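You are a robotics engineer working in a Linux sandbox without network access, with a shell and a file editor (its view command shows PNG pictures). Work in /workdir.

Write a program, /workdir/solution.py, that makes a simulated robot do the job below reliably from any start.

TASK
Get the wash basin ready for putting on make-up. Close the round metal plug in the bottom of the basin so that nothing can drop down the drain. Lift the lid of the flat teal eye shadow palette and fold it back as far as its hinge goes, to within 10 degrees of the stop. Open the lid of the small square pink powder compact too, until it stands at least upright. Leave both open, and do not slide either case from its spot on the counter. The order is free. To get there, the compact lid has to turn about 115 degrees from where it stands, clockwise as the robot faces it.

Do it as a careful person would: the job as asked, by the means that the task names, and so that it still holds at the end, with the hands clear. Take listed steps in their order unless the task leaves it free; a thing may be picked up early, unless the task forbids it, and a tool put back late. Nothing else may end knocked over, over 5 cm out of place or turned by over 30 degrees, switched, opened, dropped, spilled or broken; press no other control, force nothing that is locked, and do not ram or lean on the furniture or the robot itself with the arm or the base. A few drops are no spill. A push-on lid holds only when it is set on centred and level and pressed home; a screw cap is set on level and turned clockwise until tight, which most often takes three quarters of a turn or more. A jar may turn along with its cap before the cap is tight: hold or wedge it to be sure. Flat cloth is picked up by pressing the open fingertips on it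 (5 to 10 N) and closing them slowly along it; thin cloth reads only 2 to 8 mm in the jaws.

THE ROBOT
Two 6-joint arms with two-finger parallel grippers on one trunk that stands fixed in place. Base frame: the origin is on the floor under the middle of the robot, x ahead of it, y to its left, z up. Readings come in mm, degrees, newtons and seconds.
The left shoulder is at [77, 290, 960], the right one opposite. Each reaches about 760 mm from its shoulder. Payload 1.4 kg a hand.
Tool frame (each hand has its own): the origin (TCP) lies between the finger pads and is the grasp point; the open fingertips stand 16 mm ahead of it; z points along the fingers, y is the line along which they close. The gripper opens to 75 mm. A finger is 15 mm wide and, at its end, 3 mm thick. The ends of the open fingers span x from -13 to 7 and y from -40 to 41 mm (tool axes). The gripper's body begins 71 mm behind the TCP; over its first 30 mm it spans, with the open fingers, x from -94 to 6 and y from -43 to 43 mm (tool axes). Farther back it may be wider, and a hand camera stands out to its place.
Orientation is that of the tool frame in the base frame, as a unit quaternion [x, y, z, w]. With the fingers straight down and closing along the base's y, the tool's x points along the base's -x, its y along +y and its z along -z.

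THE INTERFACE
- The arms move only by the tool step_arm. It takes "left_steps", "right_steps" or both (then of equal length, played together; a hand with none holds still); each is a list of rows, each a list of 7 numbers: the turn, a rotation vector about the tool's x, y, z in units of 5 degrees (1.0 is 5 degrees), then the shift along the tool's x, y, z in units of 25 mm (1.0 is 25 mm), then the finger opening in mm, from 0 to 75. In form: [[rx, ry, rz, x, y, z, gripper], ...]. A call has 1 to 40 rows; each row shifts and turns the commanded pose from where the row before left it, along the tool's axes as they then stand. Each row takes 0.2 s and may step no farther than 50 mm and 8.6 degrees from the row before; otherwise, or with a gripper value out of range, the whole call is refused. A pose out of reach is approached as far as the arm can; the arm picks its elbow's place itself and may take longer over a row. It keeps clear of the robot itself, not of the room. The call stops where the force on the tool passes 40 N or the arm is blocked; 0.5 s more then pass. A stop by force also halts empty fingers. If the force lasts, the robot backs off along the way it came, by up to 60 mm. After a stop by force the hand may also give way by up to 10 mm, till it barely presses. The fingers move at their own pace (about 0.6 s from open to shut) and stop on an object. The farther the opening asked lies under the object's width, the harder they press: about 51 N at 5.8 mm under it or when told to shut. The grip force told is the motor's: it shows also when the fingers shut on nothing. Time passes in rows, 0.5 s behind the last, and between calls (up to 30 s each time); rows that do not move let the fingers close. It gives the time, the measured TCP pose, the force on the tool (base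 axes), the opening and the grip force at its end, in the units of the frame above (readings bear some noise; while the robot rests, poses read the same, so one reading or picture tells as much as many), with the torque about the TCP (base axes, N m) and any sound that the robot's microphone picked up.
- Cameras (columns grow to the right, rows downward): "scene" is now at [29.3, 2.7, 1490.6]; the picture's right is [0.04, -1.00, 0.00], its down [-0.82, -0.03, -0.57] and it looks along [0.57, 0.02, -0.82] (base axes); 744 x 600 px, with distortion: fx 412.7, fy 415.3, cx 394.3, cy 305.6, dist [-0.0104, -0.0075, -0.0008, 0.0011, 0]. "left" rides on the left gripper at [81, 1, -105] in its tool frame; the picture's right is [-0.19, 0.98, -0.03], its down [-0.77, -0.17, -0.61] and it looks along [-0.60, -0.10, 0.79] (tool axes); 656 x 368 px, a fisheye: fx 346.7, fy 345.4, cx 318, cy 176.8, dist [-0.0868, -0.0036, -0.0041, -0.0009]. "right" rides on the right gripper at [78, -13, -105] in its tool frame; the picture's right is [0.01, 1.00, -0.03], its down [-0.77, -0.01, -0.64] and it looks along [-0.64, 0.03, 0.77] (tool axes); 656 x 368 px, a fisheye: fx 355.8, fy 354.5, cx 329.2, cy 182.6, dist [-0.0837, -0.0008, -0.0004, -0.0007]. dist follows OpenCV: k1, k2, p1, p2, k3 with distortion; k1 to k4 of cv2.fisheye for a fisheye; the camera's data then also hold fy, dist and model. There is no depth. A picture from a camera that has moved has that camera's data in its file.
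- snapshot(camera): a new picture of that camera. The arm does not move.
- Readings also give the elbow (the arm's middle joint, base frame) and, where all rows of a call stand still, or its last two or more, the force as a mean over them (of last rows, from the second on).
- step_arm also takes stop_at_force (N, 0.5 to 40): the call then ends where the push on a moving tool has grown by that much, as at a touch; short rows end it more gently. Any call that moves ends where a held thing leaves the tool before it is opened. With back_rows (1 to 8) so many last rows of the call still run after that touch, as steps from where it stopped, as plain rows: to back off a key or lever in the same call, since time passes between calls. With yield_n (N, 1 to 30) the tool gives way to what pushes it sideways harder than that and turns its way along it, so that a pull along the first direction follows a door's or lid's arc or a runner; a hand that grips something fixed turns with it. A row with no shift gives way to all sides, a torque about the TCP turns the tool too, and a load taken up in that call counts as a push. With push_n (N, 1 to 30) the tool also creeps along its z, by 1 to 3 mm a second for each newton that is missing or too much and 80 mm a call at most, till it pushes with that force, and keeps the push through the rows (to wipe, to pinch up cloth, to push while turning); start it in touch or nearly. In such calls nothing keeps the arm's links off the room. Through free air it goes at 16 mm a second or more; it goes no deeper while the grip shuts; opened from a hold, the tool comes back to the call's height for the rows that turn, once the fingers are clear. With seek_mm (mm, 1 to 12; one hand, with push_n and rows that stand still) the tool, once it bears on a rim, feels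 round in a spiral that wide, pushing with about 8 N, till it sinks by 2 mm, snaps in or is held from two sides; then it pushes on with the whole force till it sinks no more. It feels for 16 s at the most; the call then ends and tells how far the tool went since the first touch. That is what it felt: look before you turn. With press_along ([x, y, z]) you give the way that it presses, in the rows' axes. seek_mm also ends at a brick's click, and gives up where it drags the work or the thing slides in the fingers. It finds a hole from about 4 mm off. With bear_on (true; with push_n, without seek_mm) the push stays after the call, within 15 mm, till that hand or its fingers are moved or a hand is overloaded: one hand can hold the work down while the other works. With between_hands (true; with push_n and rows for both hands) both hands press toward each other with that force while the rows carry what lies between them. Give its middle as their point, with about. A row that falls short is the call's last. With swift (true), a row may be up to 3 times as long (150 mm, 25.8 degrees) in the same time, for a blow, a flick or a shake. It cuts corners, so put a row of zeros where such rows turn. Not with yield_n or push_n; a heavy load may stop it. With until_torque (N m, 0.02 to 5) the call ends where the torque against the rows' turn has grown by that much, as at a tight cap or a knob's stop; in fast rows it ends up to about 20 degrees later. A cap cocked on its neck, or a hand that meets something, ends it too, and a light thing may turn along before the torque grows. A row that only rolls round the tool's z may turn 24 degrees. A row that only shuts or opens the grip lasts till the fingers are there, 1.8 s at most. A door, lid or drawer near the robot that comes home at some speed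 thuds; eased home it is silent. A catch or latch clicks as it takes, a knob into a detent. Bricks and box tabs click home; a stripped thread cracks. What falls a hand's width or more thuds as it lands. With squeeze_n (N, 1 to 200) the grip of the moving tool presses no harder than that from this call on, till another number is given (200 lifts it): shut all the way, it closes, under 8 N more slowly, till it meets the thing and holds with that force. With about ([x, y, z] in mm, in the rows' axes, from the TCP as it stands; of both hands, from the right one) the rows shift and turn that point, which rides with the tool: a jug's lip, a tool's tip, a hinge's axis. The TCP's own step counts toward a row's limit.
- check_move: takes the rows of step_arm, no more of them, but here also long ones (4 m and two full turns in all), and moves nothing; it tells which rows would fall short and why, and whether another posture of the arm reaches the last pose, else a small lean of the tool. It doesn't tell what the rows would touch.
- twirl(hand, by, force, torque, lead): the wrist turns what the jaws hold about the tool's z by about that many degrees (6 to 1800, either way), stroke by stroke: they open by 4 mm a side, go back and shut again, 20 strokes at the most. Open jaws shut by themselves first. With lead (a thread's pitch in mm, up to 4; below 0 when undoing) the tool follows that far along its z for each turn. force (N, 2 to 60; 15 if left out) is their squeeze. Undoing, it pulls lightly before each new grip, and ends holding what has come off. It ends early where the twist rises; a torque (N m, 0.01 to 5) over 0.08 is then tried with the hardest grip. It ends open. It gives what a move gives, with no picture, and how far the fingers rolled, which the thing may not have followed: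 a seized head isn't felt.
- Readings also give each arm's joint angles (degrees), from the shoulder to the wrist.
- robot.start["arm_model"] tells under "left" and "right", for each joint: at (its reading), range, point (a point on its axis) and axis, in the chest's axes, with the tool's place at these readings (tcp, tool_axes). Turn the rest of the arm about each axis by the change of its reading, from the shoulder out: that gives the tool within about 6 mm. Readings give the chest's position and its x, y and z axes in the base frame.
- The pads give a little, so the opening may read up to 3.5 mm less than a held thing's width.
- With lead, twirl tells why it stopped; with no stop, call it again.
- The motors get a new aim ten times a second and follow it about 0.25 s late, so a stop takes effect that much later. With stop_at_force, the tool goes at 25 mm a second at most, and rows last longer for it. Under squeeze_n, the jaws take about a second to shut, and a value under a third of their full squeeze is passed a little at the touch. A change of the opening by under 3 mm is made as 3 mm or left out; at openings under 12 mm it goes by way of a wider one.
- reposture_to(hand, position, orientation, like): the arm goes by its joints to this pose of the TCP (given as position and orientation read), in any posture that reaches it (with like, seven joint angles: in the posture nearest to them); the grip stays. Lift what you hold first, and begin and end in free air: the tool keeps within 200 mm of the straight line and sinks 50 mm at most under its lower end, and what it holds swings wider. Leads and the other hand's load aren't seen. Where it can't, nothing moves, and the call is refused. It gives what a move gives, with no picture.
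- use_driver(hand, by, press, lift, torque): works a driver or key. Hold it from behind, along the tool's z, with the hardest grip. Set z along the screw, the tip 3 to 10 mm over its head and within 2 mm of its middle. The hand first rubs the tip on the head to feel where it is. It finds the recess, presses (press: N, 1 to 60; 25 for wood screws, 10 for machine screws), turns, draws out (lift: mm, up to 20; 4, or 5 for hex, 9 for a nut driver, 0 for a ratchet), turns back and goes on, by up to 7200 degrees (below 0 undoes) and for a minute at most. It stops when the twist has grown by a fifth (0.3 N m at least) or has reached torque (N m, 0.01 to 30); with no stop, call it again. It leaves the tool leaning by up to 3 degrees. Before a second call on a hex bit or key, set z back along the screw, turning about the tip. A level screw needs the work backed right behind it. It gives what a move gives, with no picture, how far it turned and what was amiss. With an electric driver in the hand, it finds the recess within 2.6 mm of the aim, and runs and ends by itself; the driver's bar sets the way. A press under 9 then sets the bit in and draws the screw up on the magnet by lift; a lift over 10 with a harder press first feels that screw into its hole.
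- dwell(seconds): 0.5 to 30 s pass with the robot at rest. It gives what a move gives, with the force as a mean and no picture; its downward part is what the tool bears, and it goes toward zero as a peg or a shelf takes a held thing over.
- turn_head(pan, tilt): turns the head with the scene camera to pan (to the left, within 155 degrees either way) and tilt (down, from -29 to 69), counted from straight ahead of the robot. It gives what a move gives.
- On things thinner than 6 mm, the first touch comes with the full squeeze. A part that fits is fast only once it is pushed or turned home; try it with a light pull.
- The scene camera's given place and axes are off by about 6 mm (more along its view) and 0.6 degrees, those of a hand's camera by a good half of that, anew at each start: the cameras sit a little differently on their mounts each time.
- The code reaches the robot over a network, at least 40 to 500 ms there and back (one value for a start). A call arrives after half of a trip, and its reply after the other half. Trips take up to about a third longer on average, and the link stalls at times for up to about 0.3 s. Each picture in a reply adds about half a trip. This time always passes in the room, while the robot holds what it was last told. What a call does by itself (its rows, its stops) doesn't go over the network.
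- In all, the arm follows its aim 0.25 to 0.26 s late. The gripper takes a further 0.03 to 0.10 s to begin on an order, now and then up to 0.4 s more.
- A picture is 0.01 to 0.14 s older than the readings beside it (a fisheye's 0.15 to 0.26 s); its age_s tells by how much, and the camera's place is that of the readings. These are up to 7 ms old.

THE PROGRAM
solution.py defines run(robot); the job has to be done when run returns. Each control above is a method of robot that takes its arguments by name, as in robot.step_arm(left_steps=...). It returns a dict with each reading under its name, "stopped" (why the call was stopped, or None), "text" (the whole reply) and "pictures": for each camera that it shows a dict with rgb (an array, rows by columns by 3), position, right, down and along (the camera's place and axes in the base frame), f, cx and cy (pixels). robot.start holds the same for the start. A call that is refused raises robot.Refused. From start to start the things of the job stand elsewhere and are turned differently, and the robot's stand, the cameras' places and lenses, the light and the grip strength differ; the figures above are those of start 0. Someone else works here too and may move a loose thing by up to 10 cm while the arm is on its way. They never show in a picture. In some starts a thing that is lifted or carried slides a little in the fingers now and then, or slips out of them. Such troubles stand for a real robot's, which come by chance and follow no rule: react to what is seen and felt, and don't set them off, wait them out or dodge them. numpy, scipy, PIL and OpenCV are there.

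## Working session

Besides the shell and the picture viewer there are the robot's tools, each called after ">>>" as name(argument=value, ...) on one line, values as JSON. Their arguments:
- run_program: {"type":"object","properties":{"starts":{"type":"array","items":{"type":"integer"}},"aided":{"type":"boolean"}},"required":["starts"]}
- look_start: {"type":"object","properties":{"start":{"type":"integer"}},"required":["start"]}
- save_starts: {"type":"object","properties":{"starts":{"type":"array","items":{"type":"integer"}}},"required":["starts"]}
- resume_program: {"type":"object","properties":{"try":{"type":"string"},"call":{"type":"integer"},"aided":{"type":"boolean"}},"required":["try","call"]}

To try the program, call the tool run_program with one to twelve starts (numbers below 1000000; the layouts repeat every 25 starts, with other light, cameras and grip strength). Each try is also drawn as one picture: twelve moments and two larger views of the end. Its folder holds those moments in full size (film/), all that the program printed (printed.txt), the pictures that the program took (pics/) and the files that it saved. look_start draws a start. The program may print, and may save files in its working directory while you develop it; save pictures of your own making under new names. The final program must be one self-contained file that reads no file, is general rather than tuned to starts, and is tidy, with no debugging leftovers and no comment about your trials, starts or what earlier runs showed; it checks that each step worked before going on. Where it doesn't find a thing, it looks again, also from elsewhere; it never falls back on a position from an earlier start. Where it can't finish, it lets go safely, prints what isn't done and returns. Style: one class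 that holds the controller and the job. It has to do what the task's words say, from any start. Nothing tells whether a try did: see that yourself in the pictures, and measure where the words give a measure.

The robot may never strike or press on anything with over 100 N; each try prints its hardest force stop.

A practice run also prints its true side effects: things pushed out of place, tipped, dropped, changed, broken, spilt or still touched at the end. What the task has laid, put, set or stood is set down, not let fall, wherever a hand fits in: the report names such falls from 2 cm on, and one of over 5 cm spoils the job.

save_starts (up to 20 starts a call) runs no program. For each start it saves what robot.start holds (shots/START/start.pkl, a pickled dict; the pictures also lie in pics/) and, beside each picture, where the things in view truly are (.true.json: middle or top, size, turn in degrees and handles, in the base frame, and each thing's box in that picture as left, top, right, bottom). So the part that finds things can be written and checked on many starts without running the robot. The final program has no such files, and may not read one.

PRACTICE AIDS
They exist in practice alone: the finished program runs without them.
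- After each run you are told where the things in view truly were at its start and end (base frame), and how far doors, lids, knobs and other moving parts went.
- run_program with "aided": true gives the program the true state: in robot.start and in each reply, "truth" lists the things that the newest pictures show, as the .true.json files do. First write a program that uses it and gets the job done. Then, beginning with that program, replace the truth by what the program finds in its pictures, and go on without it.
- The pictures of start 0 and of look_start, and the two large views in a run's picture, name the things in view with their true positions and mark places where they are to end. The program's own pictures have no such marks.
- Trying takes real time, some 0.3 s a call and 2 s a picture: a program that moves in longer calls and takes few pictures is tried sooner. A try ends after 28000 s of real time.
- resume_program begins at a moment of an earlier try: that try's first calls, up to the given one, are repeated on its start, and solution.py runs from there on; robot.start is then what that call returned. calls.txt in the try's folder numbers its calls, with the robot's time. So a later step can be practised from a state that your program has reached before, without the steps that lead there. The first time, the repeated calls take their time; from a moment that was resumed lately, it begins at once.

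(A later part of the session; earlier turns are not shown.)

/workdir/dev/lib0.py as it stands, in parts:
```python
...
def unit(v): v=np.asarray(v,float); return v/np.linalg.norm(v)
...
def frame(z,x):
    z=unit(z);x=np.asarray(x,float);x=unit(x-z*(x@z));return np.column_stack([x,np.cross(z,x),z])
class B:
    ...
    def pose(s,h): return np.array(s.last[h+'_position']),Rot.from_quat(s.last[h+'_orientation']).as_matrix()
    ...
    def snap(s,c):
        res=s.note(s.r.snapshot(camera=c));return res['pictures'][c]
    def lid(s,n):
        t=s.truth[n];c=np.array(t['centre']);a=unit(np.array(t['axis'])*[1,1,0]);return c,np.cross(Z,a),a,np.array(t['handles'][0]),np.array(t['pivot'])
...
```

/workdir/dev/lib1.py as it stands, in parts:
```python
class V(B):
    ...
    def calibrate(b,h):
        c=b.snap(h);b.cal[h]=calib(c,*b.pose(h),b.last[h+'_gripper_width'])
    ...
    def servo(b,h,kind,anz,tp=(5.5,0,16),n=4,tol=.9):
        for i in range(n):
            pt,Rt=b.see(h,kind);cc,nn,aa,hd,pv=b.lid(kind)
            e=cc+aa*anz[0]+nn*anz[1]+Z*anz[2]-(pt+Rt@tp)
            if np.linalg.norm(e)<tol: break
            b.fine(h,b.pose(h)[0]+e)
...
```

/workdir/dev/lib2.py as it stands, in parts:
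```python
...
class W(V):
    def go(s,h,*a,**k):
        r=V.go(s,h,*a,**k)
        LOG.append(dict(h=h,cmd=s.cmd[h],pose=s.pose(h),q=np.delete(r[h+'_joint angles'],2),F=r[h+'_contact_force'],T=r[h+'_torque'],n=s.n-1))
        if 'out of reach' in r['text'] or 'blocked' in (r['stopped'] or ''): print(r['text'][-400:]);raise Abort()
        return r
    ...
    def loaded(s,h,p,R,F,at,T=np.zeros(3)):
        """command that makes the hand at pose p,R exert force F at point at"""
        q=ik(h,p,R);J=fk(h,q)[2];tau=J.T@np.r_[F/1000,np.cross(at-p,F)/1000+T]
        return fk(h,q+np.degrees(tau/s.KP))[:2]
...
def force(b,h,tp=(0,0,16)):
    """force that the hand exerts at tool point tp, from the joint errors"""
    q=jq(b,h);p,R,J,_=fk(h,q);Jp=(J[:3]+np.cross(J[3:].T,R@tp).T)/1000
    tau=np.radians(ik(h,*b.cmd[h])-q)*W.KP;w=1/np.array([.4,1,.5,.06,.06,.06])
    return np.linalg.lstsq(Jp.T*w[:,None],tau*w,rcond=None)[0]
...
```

```bash
cd /workdir && dev/last '8p;11p;13p;$p'
```

```text
1  t 3.2 p [569.1 265.7 895.7] err [-2.3 -2.3  1.7] [-0.5  0.  -0.2] F [-9.1, 1.2, -1.0] g 75.0 None
calib [-4.   2.5  1.7] [-0.1 -0.1 -0.1] [ 0.2  0.1 -0.1  0. ]
{'name': 'eye shadow palette', 'centre': [638.0, 289.0, 814.0], 'size': [140.0, 75.0, 12.0], 'yaw': -72.0, 'tilt': 2, 'foot_top_z': [806.0, 822.0], 'n': 3}
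3  t 4.4 p [573.4 265.3 870.5] err [ 2.  -2.7  6.5] [-0.5 -0.8 -0.2] F [0.3, -0.7, 2.1] g 75.0 None
   see 111 0.2 true-read [-8.3 -5.5  2.2] [ 1.8 -3.2  0.9] tip a,n,z [-5.8 73.6 32.5]
   fine [-0.3  0.9  1.6] [1.9 0.3 1.1] [-1.  -0.8 -1.2] [-1.1 -0.3 -1.1]
   see 102 0.23 true-read [-7.2 -5.2  2. ] [ 1.9 -2.9  1.5] tip a,n,z [-0.1 62.2  7.6]
   fine [0.3 0.4 0.3]
   see 78 0.22 true-read [-6.8 -2.6  1.5] [ 1.7 -3.   0.6] tip a,n,z [ 2.4 58.6 -8.2]
   fine [-0.2  0.6 -0.5]
   see 66 0.15 true-read [-6.  -2.7  0.9] [ 1.8 -3.   0.8] tip a,n,z [ 0.1 59.5 -9.1]
   fine [-2.4 -0.3 -0.6] [ 1.  -0.2  0.5] [-1.4  0.1 -0.8] [ 3.4 -0.3  1.9]
   see 85 0.15 true-read [-7.1 -4.3  1. ] [ 2.4 -3.   1.5] tip a,n,z [-2.7 52.8 -6. ]
   fine [-1.6 -1.9  0.2] [-1.6  1.4 -2. ] [-0.9  0.  -0.5] [-0.3 -0.4 -0.4]
   see 76 0.21 true-read [-6.  -3.6  0.6] [ 2.2 -3.3  0.6] tip a,n,z [-0.1 51.6 -8.8]
   fine [ 0.8 -0.3 -0.2] [ 0.8 -0.4 -0.1] [ 0.8 -0.1 -0.1] [ 0.4 -0.2  0.9]
   see 77 0.24 true-read [-6.3 -3.1  0.7] [ 2.1 -3.3  1.1] tip a,n,z [-0.4 52.6 -7.1]
   fine [-2.3  0.  -2.4] [-0.3 -0.2 -0.1]
31  t 36.9 p [613.4 283.8 831.8] err [-0.5 -1.   3.1] [-0.1  0.  -0.1] F [-2.0, -1.2, 0.5] g 16.5 None
32  t 37.7 p [613.4 283.8 831.8] err [-0.5 -1.   3.1] [-0.1 -0.1 -0.1] F [-0.8, -0.3, 0.4] g 16.5 None
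      centre [661.0, 299.0, 824.0] now 0.0 | centre [662.0, 299.0, 814.0] yaw -70.0 tilt 2 | 
34  t 39.4 p [611.3 283.9 833. ] err [-2.6 -0.9 -5.7] [-0.1  0.6 -0.1] F [-4.4, 0.1, -1.1] g 16.5 None
      centre [659.0, 299.0, 825.0] now 0.0 | centre [659.0, 299.0, 814.0] yaw -70.0 tilt 2 | 
36  t 40.8 p [608.7 284.4 834.9] err [-5.2 -0.4 -9.8] [-0.   1.5 -0. ] F [4.0, -1.2, -1.8] g 16.5 None
      centre [656.0, 300.0, 825.0] now 0.0 | centre [656.0, 299.0, 815.0] yaw -70.0 tilt 2 | 
38  t 42.1 p [606.4 284.3 836.3] err [ -7.5  -0.5 -14.4] [-0.   2.1 -0.1] F [-6.9, -0.6, -2.2] g 16.5 None
      centre [654.0, 300.0, 826.0] now 0.0 | centre [654.0, 300.0, 816.0] yaw -70.0 tilt 2 | 
40  t 43.7 p [604.9 284.5 839.3] err [ -9.   -0.3 -19.4] [ 0.   2.7 -0.1] F [1.3, -0.4, -3.0] g 16.5 None
      centre [652.0, 300.0, 828.0] now 0.0 | centre [652.0, 300.0, 818.0] yaw -70.0 tilt 3 | 
runs/030_start23 41 43.8 s snapshot
```

```bash
cd /workdir; ls; ls dev; cat dev/lib0.py
```

```text
dev
pics
runs
shots
solution.py
start0
a1.py
a2.py
a3.py
c.png
c1.py
cam.py
crop.py
e1.py
e10.py
e2.py
e3.py
e4.py
e5.py
e6.py
e7.py
e8.py
e9.py
kin.py
last
lay.png
lay.py
lib0.py
lib1.py
lib2.py
m0.png
m1.png
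m2.png
m3.png
mk
mont.py
o1.py
o2.py
o3.py
o4.py
summ.py
t.png
t2.png
t_left.png
t_right.png
tile.py
vis0.py
import numpy as np, cv2, pickle
from scipy.spatial.transform import Rotation as Rot
np.set_printoptions(precision=1,suppress=True,linewidth=200)
def unit(v): v=np.asarray(v,float); return v/np.linalg.norm(v)
def rot(axis,deg): return Rot.from_rotvec(unit(axis)*np.radians(deg)).as_matrix()
Z=np.array([0,0,1.])
def frame(z,x):
    z=unit(z);x=np.asarray(x,float);x=unit(x-z*(x@z));return np.column_stack([x,np.cross(z,x),z])
class B:
    def __init__(s,robot):
        s.r=robot;s.last=robot.start;s.truth={}
        s.cmd={h:s.pose(h) for h in('left','right')}
        s.grip={h:s.last[h+'_gripper_width'] for h in('left','right')}
        s.grip={h:min(75,max(0,g)) for h,g in s.grip.items()}
        s.n=0
        s.note(robot.start)
    def note(s,res):
        s.last={**s.last,**res};s.n+=1
        for t in res.get('truth',[]) or []:
            n=t['name']
            if n=='compact lid':
                n='plid' if np.linalg.norm(np.subtract(t['handles'][0],t['pivot']))>65 else 'clid'
            s.truth[n]=dict(t,n=s.n)
        return res
    def pose(s,h): return np.array(s.last[h+'_position']),Rot.from_quat(s.last[h+'_orientation']).as_matrix()
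    def rows(s,h,way,g,mm=30,deg=7):
        p,R=s.cmd[h];out=[]
        for p1,R1 in way:
            rv=Rot.from_matrix(R.T@R1).as_rotvec()
            n=max(1,int(np.ceil(max(np.linalg.norm(p1-p)/mm,np.degrees(np.linalg.norm(rv))/deg))))
            d=(p1-p)/n
            for i in range(n):
                out.append([*(np.degrees(rv)/n/5),*(R.T@d/25),g]);R=R@Rot.from_rotvec(rv/n).as_matrix()
            p=p1
        s.cmd[h]=(p,R);return [[float(x) for x in r] for r in out]
    def go(s,h,p=None,R=None,g=None,mm=30,deg=7,way=None,tag='',**k):
        if g is not None: s.grip[h]=g
        if way is None: way=[(s.cmd[h][0] if p is None else np.array(p,float),s.cmd[h][1] if R is None else R)]
        rows=s.rows(h,way,s.grip[h],mm,deg)
        for i in range(0,len(rows),40):
            res=s.note(s.r.step_arm(**{h+'_steps':rows[i:i+40]},**k))
            if res['stopped']: break
        if not getattr(s,'quiet',False): s.show(h,tag,res)
        if res['stopped']: s.cmd[h]=s.pose(h)
        return res
    def show(s,h,tag,res):
        p,R=s.pose(h)
        print(s.n-1,tag,'t',res['time_s'],'p',p,'err',p-s.cmd[h][0],np.degrees(Rot.from_matrix(R@s.cmd[h][1].T).as_rotvec()),'F',res[h+'_contact_force'],'g',res[h+'_gripper_width'],res['stopped'])
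    def snap(s,c):
        res=s.note(s.r.snapshot(camera=c));return res['pictures'][c]
    def lid(s,n):
        t=s.truth[n];c=np.array(t['centre']);a=unit(np.array(t['axis'])*[1,1,0]);return c,np.cross(Z,a),a,np.array(t['handles'][0]),np.array(t['pivot'])
    def tell(s,*names):
        for n in names:
            t=s.truth.get(n)
            if t: print('     ',n,{k:t[k] for k in('n','centre','pivot','axis','now','yaw','tilt') if k in t})
    def fine(b,h,p,n=3):
        for i in range(n):
            e=p-b.pose(h)[0]
            b.quiet=i<n-1
            d=b.cmd[h][0]+e*(1 if i else .8)-p;b.go(h,p+d*min(1,16/np.linalg.norm(d)),mm=4)
        b.quiet=False
```

```bash
cd /workdir; cat dev/vis0.py dev/lib1.py dev/lib2.py dev/e9.py dev/last dev/mk
```

```text
from scipy.optimize import least_squares
from scipy.ndimage import map_coordinates
def camR(c):
    M=np.column_stack([c['right'],c['down'],c['along']]);u,_,v=np.linalg.svd(M);return u@v
def projc(c,X):
    d=c['dist']
    if c['model']=='fisheye':
        r=np.hypot(X[...,0],X[...,1])+1e-9;th=np.arctan2(r,X[...,2]);t2=th*th
        s=th*(1+t2*(d[0]+t2*(d[1]+t2*(d[2]+t2*d[3]))))/r;x,y=X[...,0]*s,X[...,1]*s
    else:
        a,b=X[...,0]/X[...,2],X[...,1]/X[...,2];r2=a*a+b*b;k=1+r2*(d[0]+r2*(d[1]+r2*d[4]))
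        x=a*k+2*d[2]*a*b+d[3]*(r2+2*a*a);y=b*k+d[2]*(r2+2*b*b)+2*d[3]*a*b
    return np.stack([c['f']*x+c['cx'],c['fy']*y+c['cy']],-1)
def sample(im,uv):
    uv=uv.astype(np.float32);return cv2.remap(im,uv[...,0],uv[...,1],cv2.INTER_LINEAR,borderMode=cv2.BORDER_REPLICATE)
TIP=np.array([5.5,38.7,16.])
def find_tip(c,guess):
    g=cv2.GaussianBlur(c['rgb'].astype(np.float32).max(2),(0,0),.6);S=4
    x0,y0=guess-22
    xs,ys=np.meshgrid(x0+np.arange(44*S)/S,y0+np.arange(56*S)/S)
    w=sample(g,np.stack([xs,ys],-1));lo=np.percentile(w,4);hi=np.median(w[:25*S])
    for it in range(2):
        n,lab,st,_=cv2.connectedComponentsWithStats((w<(lo+hi)/2).astype(np.uint8))
        m=lab==1+np.argmax(st[1:,4]);top=np.nonzero(m.sum(1)>=2*S)[0][0]
        col=np.nonzero(m[top:top+3*S])[1].mean()
        hi=np.median(w[max(0,top-5*S):max(1,top-2*S),max(0,int(col)-4*S):int(col)+4*S])
    return np.array([x0+col/S,y0+top/S])
def calib(c,p,R,g):
    Rc=R.T@camR(c);pc=R.T@(c['position']-p)
    T=np.array([[TIP[0],-(g/2+2.1),TIP[2]],[TIP[0],g/2+2.1,TIP[2]]])
    uv=np.array([find_tip(c,q) for q in projc(c,(T-pc)@Rc)])
    f=lambda x:np.r_[(projc(c,(T-pc-x[:3])@Rot.from_rotvec(x[3:]).as_matrix()@Rc)-uv).ravel()/.4,x[:3]/2.5,x[3:]/.005]
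    r=least_squares(f,np.zeros(6),x_scale=[1,1,1,.003,.003,.003]);x=r.x
    print('calib',x[:3],np.degrees(x[3:]),r.fun[:4])
    return pc+x[:3],Rot.from_rotvec(x[3:]).as_matrix()@Rc
def rbox(lo,hi,r):
    a=np.radians([0,30,60,90]);d=np.array([[np.cos(e)*np.cos(t),np.cos(e)*np.sin(t),np.sin(e)] for e in a[:3] for t in a]+[[0,0,1]])
    c=(np.array(lo)+hi)/2;h=(np.array(hi)-lo)/2-r
    return np.vstack([c+(h+r*d)*[i,j,k] for i in(-1,1) for j in(-1,1) for k in(-1,1)])
def chroma(rgb,kind):
    f=cv2.GaussianBlur(rgb.astype(np.float32),(0,0),.7);L=np.log(f+12)
    return L[...,0]+L[...,2]-2*L[...,1] if kind=='clid' else (L[...,1]+L[...,2])/2-L[...,0]
def rim(X,n=120):
    z=unit(X.mean(0));F=frame(z,[1,0,0]);Y=X@F;q=(Y[:,:2]/Y[:,2:]*1000).astype(np.float32)
    idx=cv2.convexHull(q,returnPoints=False)[:,0];idx=np.r_[idx,idx[0]]
    s=np.r_[0,np.cumsum(np.linalg.norm(np.diff(q[idx],axis=0),axis=1))];t=np.linspace(0,s[-1],n,endpoint=False)
    k=np.searchsorted(s,t,'right')-1;w=((t-s[k])/(s[k+1]-s[k]))[:,None]
    return idx[k],idx[k+1],w
def fit_cam(c,P,kind,dbg=None):
    """true camera pose from the known case points P"""
    p0,R0=np.array(c['position']),camR(c);ch=chroma(c['rgb'],kind);rgb=c['rgb'].astype(np.float32)
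    cen=P.mean(0)
    def cam(x):
        E=Rot.from_rotvec(x[3:]).as_matrix();return cen+E@(p0-cen)+x[:3],E@R0
    x=np.zeros(6)
    for reach in(36,20,10,5,4):
        p,R=cam(x);X=(P-p)@R;i,j,w=rim(X);Q=P[i]*(1-w)+P[j]*w
        uv=projc(c,(Q-p)@R);tg=projc(c,(Q+(P[j]-P[i])*.01-p)@R)-uv;tg/=np.linalg.norm(tg,axis=1)[:,None]
        nr=np.c_[tg[:,1],-tg[:,0]];nr*=np.sign(((uv-uv.mean(0))*nr).sum(1))[:,None]
        t=np.arange(-reach-4,reach+4.1,.5);pts=uv[:,None]+nr[:,None]*t[:,None]
        pr=sample(ch,pts);col=sample(rgb,pts)
        sc=np.cumsum(np.clip((pr-.15)/.1,-1,1),1);k=np.argmax(sc,1)
        ok=(k>=8)&(k<len(t)-9);e=np.zeros(len(uv))
        for m in np.nonzero(ok)[0]:
            kk=k[m];a=pr[m,kk-6:kk-3].mean();b=pr[m,kk+5:kk+8].mean();q=pts[m,kk]
            if col[m,kk+5:kk+8].max()<.45*col[m,kk-6:kk-3].max() or a-b<.2 or q.min()<3 or q[0]>rgb.shape[1]-4 or q[1]>rgb.shape[0]-4: ok[m]=False;continue
            e[m]=t[kk-4]-.25+.5*np.clip((pr[m,kk-4:kk+6]-b)/(a-b),0,1).sum()
        tgt=(uv+nr*e[:,None])[ok];Qo=Q[ok];no=nr[ok]
        def f(x):
            p,R=cam(x);r=((projc(c,(Qo-p)@R)-tgt)*no).sum(1)/max(.7,reach/8)
            return np.r_[np.sign(r)*np.sqrt(np.log1p(r*r)),x[:3]/8,x[3:]/.06]
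        r=least_squares(f,x,x_scale=[1,1,1,.01,.01,.01]);x=r.x
    if dbg is not None:
        p,R=cam(x);dbg.append((tgt,projc(c,(Q-p)@R)))
    return (*cam(x),x,ok.sum(),np.median(np.abs(r.fun[:-6]))*.7)
def case_points(lid,W,D,Hb,Hl,z0):
    c=np.array(lid['centre']);a=unit(np.array(lid['axis'])*[1,1,0]);n=np.cross(Z,a);F=np.column_stack([a,n,Z])
    return rbox([-W/2,-D/2,0],[W/2,D/2,Hb+Hl],2.5)@F.T+[c[0],c[1],z0]
class V(B):
    cal={}
    def calibrate(b,h):
        c=b.snap(h);b.cal[h]=calib(c,*b.pose(h),b.last[h+'_gripper_width'])
    def see(b,h,kind):
        """true tool pose"""
        c=b.snap(h);base=b.truth['powder compact' if kind=='clid' else 'eye shadow palette'];W,D,Hb=base['size']
        lid=dict(b.truth[kind]);k=W/(60 if kind=='clid' else 130);z0=lid['centre'][2]-15.4*k
        P=case_points(lid,W,k*(55 if kind=='clid' else 70),11*k,8*k,z0)
        p,R,x,n,e=fit_cam(c,P,kind);pc,Rc=b.cal[h];Rt=R@Rc.T;pt=p-Rt@pc
        pm,Rm=b.pose(h);cc,nn,aa,hd,pv=b.lid(kind);tip=pt+Rt@[5.5,0,16]-cc
        print('   see',n,round(e,2),'true-read',pt-pm,np.degrees(Rot.from_matrix(Rt@Rm.T).as_rotvec()),'tip a,n,z',np.array([tip@aa,tip@nn,tip[2]]))
        return pt,Rt
    def servo(b,h,kind,anz,tp=(5.5,0,16),n=4,tol=.9):
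        for i in range(n):
            pt,Rt=b.see(h,kind);cc,nn,aa,hd,pv=b.lid(kind)
            e=cc+aa*anz[0]+nn*anz[1]+Z*anz[2]-(pt+Rt@tp)
            if np.linalg.norm(e)<tol: break
            b.fine(h,b.pose(h)[0]+e)
    def show(s,h,tag,res):
        B.show(s,h,tag,res)
        for l in res['text'].split('\n'):
            if not l.startswith(('left_','right_','time_s','chest','head')) and 'allow a turn' not in l: print('   TEXT',l)
SG={'left':-1,'right':1}
LIM=np.array([[-148,173],[-88,118],[2,175],[-88,88],[2,178],[-118,118]],float)
def rz(a): c,s=np.cos(a),np.sin(a);return np.array([[c,-s,0],[s,c,0],[0,0,1]])
def ry(a): c,s=np.cos(a),np.sin(a);return np.array([[c,0,s],[0,1,0],[-s,0,c]])
def rx(a): c,s=np.cos(a),np.sin(a);return np.array([[1,0,0],[0,c,-s],[0,s,c]])
T0=np.array([[0,0,1],[0,1,0],[-1,0,0.]])
def fk(h,q):
    s=SG[h];q=np.radians(q);P=[];A=[]
    p=np.array([60,-300*s,960.]);P.append(p);A.append(Z*s);R=rz(s*q[0])
    p=p+R@[20,0,0];P.append(p);A.append(R[:,1]);R=R@ry(q[1])
    p=p+R@[0,0,264];P.append(p);A.append(R[:,1]);R=R@ry(q[2]-np.pi/2)
    p=p+R@[245,0,60];P.append(p);A.append(R[:,1]);R=R@ry(q[3])
    p=p+R@[74,0,0];P.append(p);A.append(-s*R[:,2]);R=R@rz(-s*(q[4]-np.pi/2))
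    P.append(p);A.append(s*R[:,0]);R=R@rx(s*q[5])
    p=p+R@[166.3,0,-44];P=np.array(P);A=np.array(A)
    return p,R@T0,np.vstack([np.cross(A,p-P).T,A.T]),P
def ik(h,p,R):
    s=SG[h];H=R@T0.T;W=p-H@[166.3,0,-44]-[60,-300*s,960.]
    yaw=np.arctan2(W[1],W[0]);L=rz(yaw).T@H;z=L[:,0]
    pitch=np.arctan2(-z[2],z[0]);wy=np.arcsin(z[1]);M=(ry(pitch)@rz(wy)).T@L;roll=np.arctan2(M[2,1],M[1,1])
    r=np.hypot(W[0],W[1])-20-74*np.cos(pitch);u=W[2]+74*np.sin(pitch)
    l2=np.hypot(245,60);d=np.hypot(r,u);cb=(d*d-264**2-l2*l2)/(2*264*l2)
    bend=np.arccos(cb) if abs(cb)<=1 else np.nan
    q2=np.arctan2(r,u)-np.arctan2(l2*np.sin(bend),264+l2*np.cos(bend));q3=bend+np.arctan2(60,245)
    return np.degrees([s*yaw,q2,q3,pitch-q2-q3+np.pi/2,np.pi/2-s*wy,s*roll])
LOG=[]
class W(V):
    def go(s,h,*a,**k):
        r=V.go(s,h,*a,**k)
        LOG.append(dict(h=h,cmd=s.cmd[h],pose=s.pose(h),q=np.delete(r[h+'_joint angles'],2),F=r[h+'_contact_force'],T=r[h+'_torque'],n=s.n-1))
        if 'out of reach' in r['text'] or 'blocked' in (r['stopped'] or ''): print(r['text'][-400:]);raise Abort()
        return r
    def end(s):
        pickle.dump(LOG,open('log.pkl','wb'));print(' '*1600)
    KP=np.array([80,80,80,10,10,10.])
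    def loaded(s,h,p,R,F,at,T=np.zeros(3)):
        """command that makes the hand at pose p,R exert force F at point at"""
        q=ik(h,p,R);J=fk(h,q)[2];tau=J.T@np.r_[F/1000,np.cross(at-p,F)/1000+T]
        return fk(h,q+np.degrees(tau/s.KP))[:2]
    def tell(s,*names):
        o='      '
        for n in names:
            t=s.truth.get(n,{});o+=' '.join(f'{k} {t[k]}' for k in('centre','now','yaw','tilt') if k in t)+' | '
        print(o)

class Abort(Exception): pass
def run(robot):
    b=W(robot)
    try: job(b)
    except Abort: print('ABORT')
    b.end()
def jq(b,h): return (np.delete(b.last[h+'_joint angles'],2)*2+ik(h,*b.pose(h)))/3
def force(b,h,tp=(0,0,16)):
    """force that the hand exerts at tool point tp, from the joint errors"""
    q=jq(b,h);p,R,J,_=fk(h,q);Jp=(J[:3]+np.cross(J[3:].T,R@tp).T)/1000
    tau=np.radians(ik(h,*b.cmd[h])-q)*W.KP;w=1/np.array([.4,1,.5,.06,.06,.06])
    return np.linalg.lstsq(Jp.T*w[:,None],tau*w,rcond=None)[0]
W.force=force;W.q=jq
PLAY={h:np.array([[-.27,-.85,-.2,-.45,-.22,-.3],[.2,.42,.4,.1,.3,.35]]) for h in SG}
def step(b,h,p,R,tp=(0,0,0),mm=4,**k):
    """one friction-compensated move of tool point tp to p"""
    tp=np.array(tp,float);q=jq(b,h);qt=ik(h,p-R@tp,R);e0=ik(h,*b.cmd[h])-q;lo,hi=PLAY[h]
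    d=qt-q;mv=np.abs(d)>np.array([.5,.5,.12,.08,.08,.5])
    pp,RR,J,_=fk(h,q);Jp=(J[:3]+np.cross(J[3:].T,RR@tp).T)*np.pi/180
    free=np.array([0,0,1,1,1,0.]);pm,Rm=b.pose(h)
    d=d*mv;p1,R1=fk(h,q+d)[:2];rest=p-(p1+R1@tp)-(pm-pp)
    A=Jp*free;d=d+A.T@np.linalg.solve(A@A.T+np.eye(3)*.3,rest)
    e=np.where(d>.06,hi,np.where(d<-.06,lo,np.clip(e0,lo+.1,hi-.1)))
    n=max(1,int(np.ceil(np.linalg.norm(p-pp-RR@tp)/mm)))
    r=b.go(h,way=[fk(h,q+e+d*min(1,i/n))[:2] for i in range(1,n+3)],mm=45,deg=8,**k)
    q1=jq(b,h);e1=ik(h,*b.cmd[h])-q1
    for j in range(6):
        s=int(d[j]>0)
        if abs(d[j])>.06 and ((q1[j]-q[j])*np.sign(d[j])>.12 or abs(d[j])>.2): PLAY[h][s,j]+=np.clip(.7*(e1[j]-PLAY[h][s,j]),-.6,.6)
    return r
def fine(b,h,p,n=4,R=None,tp=(0,0,0),tol=.8):
    if R is None: R=b.pose(h)[1]
    b.quiet=True;o=[]
    for i in range(n):
        step(b,h,p,R,tp);pm,Rm=b.pose(h);e=pm+Rm@tp-p;o.append(e)
        if np.linalg.norm(e)<tol: break
    b.quiet=False;print('   fine',*o)
W.step=step;W.fine=fine
def job(b):
    h='left'
    c,n,a,hd,pv=b.lid('plid')
    R=frame(-Z-n*.6,n);tp=(-5,0,16)
    b.go(h,hd+Z*70+n*30,R);b.calibrate(h);D=b.truth['eye shadow palette']['size'][1];print(b.truth['eye shadow palette'])
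    b.go(h,hd+Z*40+n*30,R)
    b.servo(h,'plid',[0,D/2+16,15],tp,n=1)
    b.servo(h,'plid',[0,D/2+14,-2],tp,n=2)
    b.servo(h,'plid',[0,D/2+1,-2],tp)
    b.go(h,g=0,squeeze_n=25);b.go(h);b.snap(h);b.tell('plid','eye shadow palette')
    c0=b.cmd[h][0].copy()
    for up in(10,16,22,30):
        b.go(h,c0+Z*up,mm=2);b.snap(h);b.tell('plid','eye shadow palette')
#!/bin/sh
# last [sed picture selector]
cd /workdir; D=$(ls -d runs/* | tail -1); grep -v '^ *$' $D/printed.txt | cut -c1-210; echo $D $(tail -1 $D/calls.txt)
[ -n "$1" ] && python dev/tile.py dev/t.png 2 1 $(ls $D/pics/*.png | sed -n "$1")
exit 0
#!/bin/sh
cd /workdir; cat dev/lib0.py dev/vis0.py dev/lib1.py dev/lib2.py dev/$1.py > solution.py
```

View /workdir/start0/pics/000_scene.png

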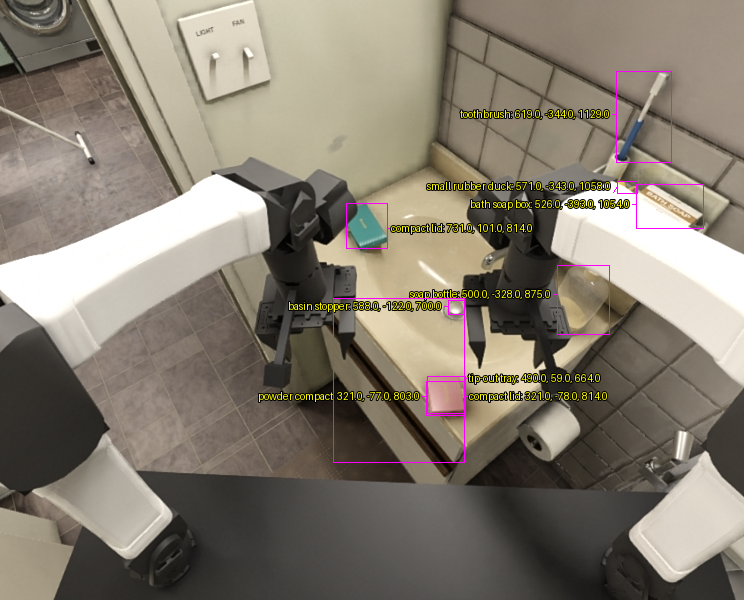

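```bash
cd /workdir; dev/last '$p'; ls runs/030*/pics | tail -12; cat shots/23/pics/*scene*.true.json | head -c 3000
```

```text
1  t 3.2 p [569.1 265.7 895.7] err [-2.3 -2.3  1.7] [-0.5  0.  -0.2] F [-9.1, 1.2, -1.0] g 75.0 None
calib [-4.   2.5  1.7] [-0.1 -0.1 -0.1] [ 0.2  0.1 -0.1  0. ]
{'name': 'eye shadow palette', 'centre': [638.0, 289.0, 814.0], 'size': [140.0, 75.0, 12.0], 'yaw': -72.0, 'tilt': 2, 'foot_top_z': [806.0, 822.0], 'n': 3}
3  t 4.4 p [573.4 265.3 870.5] err [ 2.  -2.7  6.5] [-0.5 -0.8 -0.2] F [0.3, -0.7, 2.1] g 75.0 None
   see 111 0.2 true-read [-8.3 -5.5  2.2] [ 1.8 -3.2  0.9] tip a,n,z [-5.8 73.6 32.5]
   fine [-0.3  0.9  1.6] [1.9 0.3 1.1] [-1.  -0.8 -1.2] [-1.1 -0.3 -1.1]
   see 102 0.23 true-read [-7.2 -5.2  2. ] [ 1.9 -2.9  1.5] tip a,n,z [-0.1 62.2  7.6]
   fine [0.3 0.4 0.3]
   see 78 0.22 true-read [-6.8 -2.6  1.5] [ 1.7 -3.   0.6] tip a,n,z [ 2.4 58.6 -8.2]
   fine [-0.2  0.6 -0.5]
   see 66 0.15 true-read [-6.  -2.7  0.9] [ 1.8 -3.   0.8] tip a,n,z [ 0.1 59.5 -9.1]
   fine [-2.4 -0.3 -0.6] [ 1.  -0.2  0.5] [-1.4  0.1 -0.8] [ 3.4 -0.3  1.9]
   see 85 0.15 true-read [-7.1 -4.3  1. ] [ 2.4 -3.   1.5] tip a,n,z [-2.7 52.8 -6. ]
   fine [-1.6 -1.9  0.2] [-1.6  1.4 -2. ] [-0.9  0.  -0.5] [-0.3 -0.4 -0.4]
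   see 76 0.21 true-read [-6.  -3.6  0.6] [ 2.2 -3.3  0.6] tip a,n,z [-0.1 51.6 -8.8]
   fine [ 0.8 -0.3 -0.2] [ 0.8 -0.4 -0.1] [ 0.8 -0.1 -0.1] [ 0.4 -0.2  0.9]
   see 77 0.24 true-read [-6.3 -3.1  0.7] [ 2.1 -3.3  1.1] tip a,n,z [-0.4 52.6 -7.1]
   fine [-2.3  0.  -2.4] [-0.3 -0.2 -0.1]
31  t 36.9 p [613.4 283.8 831.8] err [-0.5 -1.   3.1] [-0.1  0.  -0.1] F [-2.0, -1.2, 0.5] g 16.5 None
32  t 37.7 p [613.4 283.8 831.8] err [-0.5 -1.   3.1] [-0.1 -0.1 -0.1] F [-0.8, -0.3, 0.4] g 16.5 None
      centre [661.0, 299.0, 824.0] now 0.0 | centre [662.0, 299.0, 814.0] yaw -70.0 tilt 2 | 
34  t 39.4 p [611.3 283.9 833. ] err [-2.6 -0.9 -5.7] [-0.1  0.6 -0.1] F [-4.4, 0.1, -1.1] g 16.5 None
      centre [659.0, 299.0, 825.0] now 0.0 | centre [659.0, 299.0, 814.0] yaw -70.0 tilt 2 | 
36  t 40.8 p [608.7 284.4 834.9] err [-5.2 -0.4 -9.8] [-0.   1.5 -0. ] F [4.0, -1.2, -1.8] g 16.5 None
      centre [656.0, 300.0, 825.0] now 0.0 | centre [656.0, 299.0, 815.0] yaw -70.0 tilt 2 | 
38  t 42.1 p [606.4 284.3 836.3] err [ -7.5  -0.5 -14.4] [-0.   2.1 -0.1] F [-6.9, -0.6, -2.2] g 16.5 None
      centre [654.0, 300.0, 826.0] now 0.0 | centre [654.0, 300.0, 816.0] yaw -70.0 tilt 2 | 
40  t 43.7 p [604.9 284.5 839.3] err [ -9.   -0.3 -19.4] [ 0.   2.7 -0.1] F [1.3, -0.4, -3.0] g 16.5 None
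      centre [652.0, 300.0, 828.0] now 0.0 | centre [652.0, 300.0, 818.0] yaw -70.0 tilt 3 | 
runs/030_start23 41 43.8 s snapshot
033_left.json
033_left.png
039_left.json
039_left.png
041_left.json
041_left.png
043_left.json
043_left.png
046_left.json
046_left.png
048_left.json
048_left.png
{"time_s": 0.0, "things": [{"name": "basin stopper", "centre": [700.0, 42.0, 709.0], "moves": "slides", "axis": [0.0, 0.0, 1.0], "now": 14.0, "shut_open": [0.0, 14.0], "box": [404, 348, 415, 357]}, {"name": "compact lid", "centre": [638.0, 289.0, 824.0], "handles": [[600.0, 277.0, 824.0]], "moves": "turns", "axis": [-0.3, 0.95, -0.03], "pivot": [674.0, 300.0, 821.0], "now": -0.0, "shut_open": [0.0, 115.0]}, {"name": "compact lid", "centre": [705.0, -204.0, 821.0], "handles": [[696.0, -233.0, 821.0]], "moves": "turns", "axis": [-0.95, 0.31, 0.0], "pivot": [714.0, -177.0, 818.0], "now": -0.0, "shut_open": [0.0, 115.0], "box": [487, 336, 502, 345]}, {"name": "bathroom light switch", "centre": [456.0, 392.0, 1211.0], "handles": [[456.0, 388.0, 1213.0]], "moves": "turns", "axis": [-1.0, 0.08, 0.0], "pivot": [457.0, 402.0, 1206.0], "now": 50.0, "shut_open": [0.0, 50.0], "box": [234, 242, 243, 248]}, {"name": "fan switch", "centre": [508.0, 388.0, 1201.0], "handles": [[508.0, 384.0, 1199.0]], "moves": "turns", "axis": [-1.0, 0.08, 0.0], "pivot": [509.0, 398.0, 1206.0], "now": -0.0, "shut_open": [0.0, 50.0], "box": [251, 233, 261, 240]}, {"name": "tip-out tray", "centre": [501.0, 97.0, 673.0], "handles": [[497.0, 97.0, 726.0]], "moves": "turns", "axis": [-0.08, -1.0, 0.0], "pivot": [489.0, 98.0, 620.0], "now": -0.0, "shut_open": [0.0, 40.0], "box": [290, 368, 454, 449]}]}
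```

```bash
cd /workdir; cat dev/e10.py; for r in 029 022 020; do echo == $r; grep -v '^ *$' runs/${r}*/printed.txt | cut -c1-200 | head -60; done
```

```text
def job(b):
    h='left'
    b.snap('left');b.grip[h]=0
    c,n,a,hd,pv=b.lid('clid')
    p,R=b.pose(h)
    b.cmd[h]=fk(h,b.q(h)+[0.15,3.21,2.5,12.3,-0.7,0.77])[:2]
    b.quiet=True;M=np.array([a,n,Z])
    for F in (0,2,3,4,5,6,7,8,9,10,11):
        r=b.go(h,way=[b.loaded(h,p,R,-Z*10-n*F,p+R@[5,0,16])]*3,mm=4);b.snap(h)
        print(F,M@(b.pose(h)[0]-p),M@b.force(h,(5,0,16)),M@(b.truth['clid']['centre']-c))
        if np.linalg.norm(b.pose(h)[0]-p)>18:break
    p,R=b.pose(h);b.go(h,p+Z*25,R,mm=8);b.go(h,p+Z*25+n*25-a*15,R,mm=8);b.go(h,p-Z*22+n*25-a*15,R,mm=8)
    p,R=b.pose(h)
    for F in (0,3,4,5,6,7,8,9,10,11,12,13):
        r=b.go(h,way=[b.loaded(h,p,R,-Z*6+n*F,p+R@[5,0,16])]*3,mm=4)
        print(F,M@(b.pose(h)[0]-p),M@b.force(h,(5,0,16)))
        if np.linalg.norm(b.pose(h)[0]-p)>25:break
    b.snap(h)
== 029
0 [1.3 0.6 0.2] [-1.2  0.  -9.4] [0. 0. 0.]
2 [ 1.6 -7.9  0.3] [-2.4 -0.3 -8.1] [0. 0. 0.]
3 [  0.7 -14.9   0.7] [-2.4 -0.1 -7.9] [0. 0. 0.]
4 [ -0.9 -21.9   1.1] [-1.3 -0.3 -9.2] [0. 0. 0.]
0 [ 1.2 -0.5 -1.2] [-0.3  0.1 -6.9]
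3 [ -7.5  16.4 -17.3] [-2.6  1.4 -3.2]
4 [ -7.6  16.8 -17.3] [-2.1  2.3 -3.5]
== 022
1 [310.8 -99.  836.3] [-0.05, 0.08, 0.06, 1.8, 0.07, 0.28] [0.1, -0.9, 2.5] 3.9 [306.0, -106.0, 797.0] []
2 [310.7 -98.8 835.8] [0.05, 0.41, 0.11, 3.05, 0.18, 0.48] [-0.7, 0.2, 3.4] 3.7 [306.0, -106.0, 797.0] []
3 [310.3 -98.9 835. ] [0.05, 0.64, 0.56, 3.69, 0.19, 0.48] [-2.0, 2.1, 4.2] 3.4 [306.0, -106.0, 797.0] []
4 [310.1 -98.8 834.5] [0.05, 0.97, 0.81, 4.84, 0.11, 0.48] [-0.4, -0.9, 6.4] 3.2 [306.0, -106.0, 797.0] []
5 [309.4 -98.7 833.8] [-0.05, 1.2, 1.06, 5.68, 0.12, 0.38] [-0.4, 0.8, 6.5] 2.8 [306.0, -106.0, 797.0] []
6 [308.7 -96.7 831.1] [0.05, 1.43, 1.1, 6.63, 0.03, 0.37] [0.0, 0.4, 7.6] -0.0 [306.0, -106.0, 797.0] ['heard: click']
7 [309.2 -96.  830.8] [0.15, 1.76, 1.35, 7.57, -0.16, 0.47] [-0.9, -0.5, 7.3] -0.0 [306.0, -106.0, 797.0] []
8 [309.9 -95.5 830.3] [0.25, 1.99, 1.7, 8.32, -0.25, 0.77] [-1.0, 2.2, 8.4] -0.0 [306.0, -106.0, 797.0] []
9 [309.5 -95.3 829.8] [0.15, 2.32, 1.95, 9.36, -0.53, 0.77] [-0.3, -1.3, 9.5] -0.0 [306.0, -106.0, 797.0] []
10 [309.2 -94.4 829.1] [0.15, 2.65, 2.2, 10.11, -0.42, 0.77] [-1.8, 1.1, 10.9] -0.0 [306.0, -106.0, 797.0] []
12 [309.3 -93.4 828.1] [0.15, 3.21, 2.5, 12.3, -0.7, 0.77] [-1.1, 0.0, 11.7] -0.0 [306.0, -106.0, 797.0] []
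== 020
1  t 135.5 p [ 329.4 -187.4  946.3] err [-0.6  2.6 -3.7] [ 0.2  0.6 -0. ] F [2.3, -0.2, -1.0] g 74.9 None
3  t 136.8 p [273.9  15.3 871.5] err [-2.8  3.  -8.6] [ 1.1  0.7 -0.1] F [1.6, 0.9, 0.2] g 50.0 None
4  t 139.1 p [280.3 -90.4 879. ] err [-1.4  2.3 -1.1] [ 0.2  0.1 -0.5] F [-1.2, 6.2, 1.1] g 50.0 None
      centre [313.0, -120.0, 867.0] now 42.2 | centre [307.0, -99.0, 851.0] yaw 134.0 tilt 50 | 
6  t 142.0 p [282.  -93.9 845.7] err [ 0.3 -1.2  4.6] [-0.2 -0.1 -0.2] F [0.5, 0.4, 3.0] g 50.0 None
      centre [314.0, -124.0, 834.0] now 42.1 | centre [309.0, -103.0, 818.0] yaw 134.0 tilt 50 | 
8  t 143.4 p [282.  -94.5 845.8] err [ 0.3 -1.8  4.7] [-0.4 -0.3 -0.3] F [0.5, 0.5, 3.0] g 74.9 None
      centre [301.0, -111.0, 822.0] now 40.8 | centre [306.0, -106.0, 797.0] yaw 135.0 tilt 0 | 
10  t 145.2 p [271.9 -64.8 853.4] err [ 10.2 -32.1 -17.7] [0.2 0.2 0.1] F [1.8, -5.2, -3.9] g 74.9 None
   TEXT left hand out of reach, approached as far as the arm can: row 4 (row 4: the arm would meet the robot's body; short by 5.0 mm and 0.0 degrees)
11  t 146.1 p [271.9 -64.8 853.3] err [ -32.1 -224.8 -116.7] [-27.1 -61.  -43. ] F [0.2, -2.3, -2.7] g 74.9 None
   TEXT left hand out of reach, approached as far as the arm can: row 1 (row 1: the arm would meet the robot's body; short by 18.0 mm and 7.0 degrees)
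calib [-1.6  0.3  0.6] [-0. -0. -0.] [ 0.1  0.  -0.1 -0. ]
      centre [301.0, -111.0, 822.0] now 40.8 | centre [306.0, -106.0, 797.0] yaw 135.0 tilt 0 | 
```

```bash
cd /workdir; cat > dev/e11.py <<'E'
def ramp(b,h,kind,N,d,Fs,tp=(0,0,16)):
    c,n,a,hd,pv=b.lid(kind);M=np.array([a,n,Z]);p,R=b.pose(h);b.quiet=True
    for F in Fs:
        b.go(h,way=[b.loaded(h,p,R,-Z*N+d*F,p+R@tp)]*2,mm=4);b.snap(h)
        p1,R1=b.pose(h);mv=M@(p1+R1@tp-p-R@tp)
        print(b.n-1,F,mv,M@b.force(h,tp),M@(b.truth[kind]['centre']-c))
        if np.linalg.norm(mv)>12:break
    b.quiet=False
def job(b):
    h='left'
    c,n,a,hd,pv=b.lid('plid');rad=unit((c-[60,300,0])*[1,1,0]);t=np.cross(Z,rad)
    R=frame(-Z,-rad)
    b.go(h,c+Z*70,R);b.calibrate(h);print(b.truth['eye shadow palette'],n,rad)
    b.servo(h,'plid',[0,0,25],(0,0,16),n=1)
    b.go(h,g=0);b.go(h,b.cmd[h][0]-Z*32,mm=5)
    ramp(b,h,'plid',8,-t,range(0,14))
    ramp(b,h,'plid',16,t,range(0,24,2))
E
dev/mk e11
```

```text
(no output)
```

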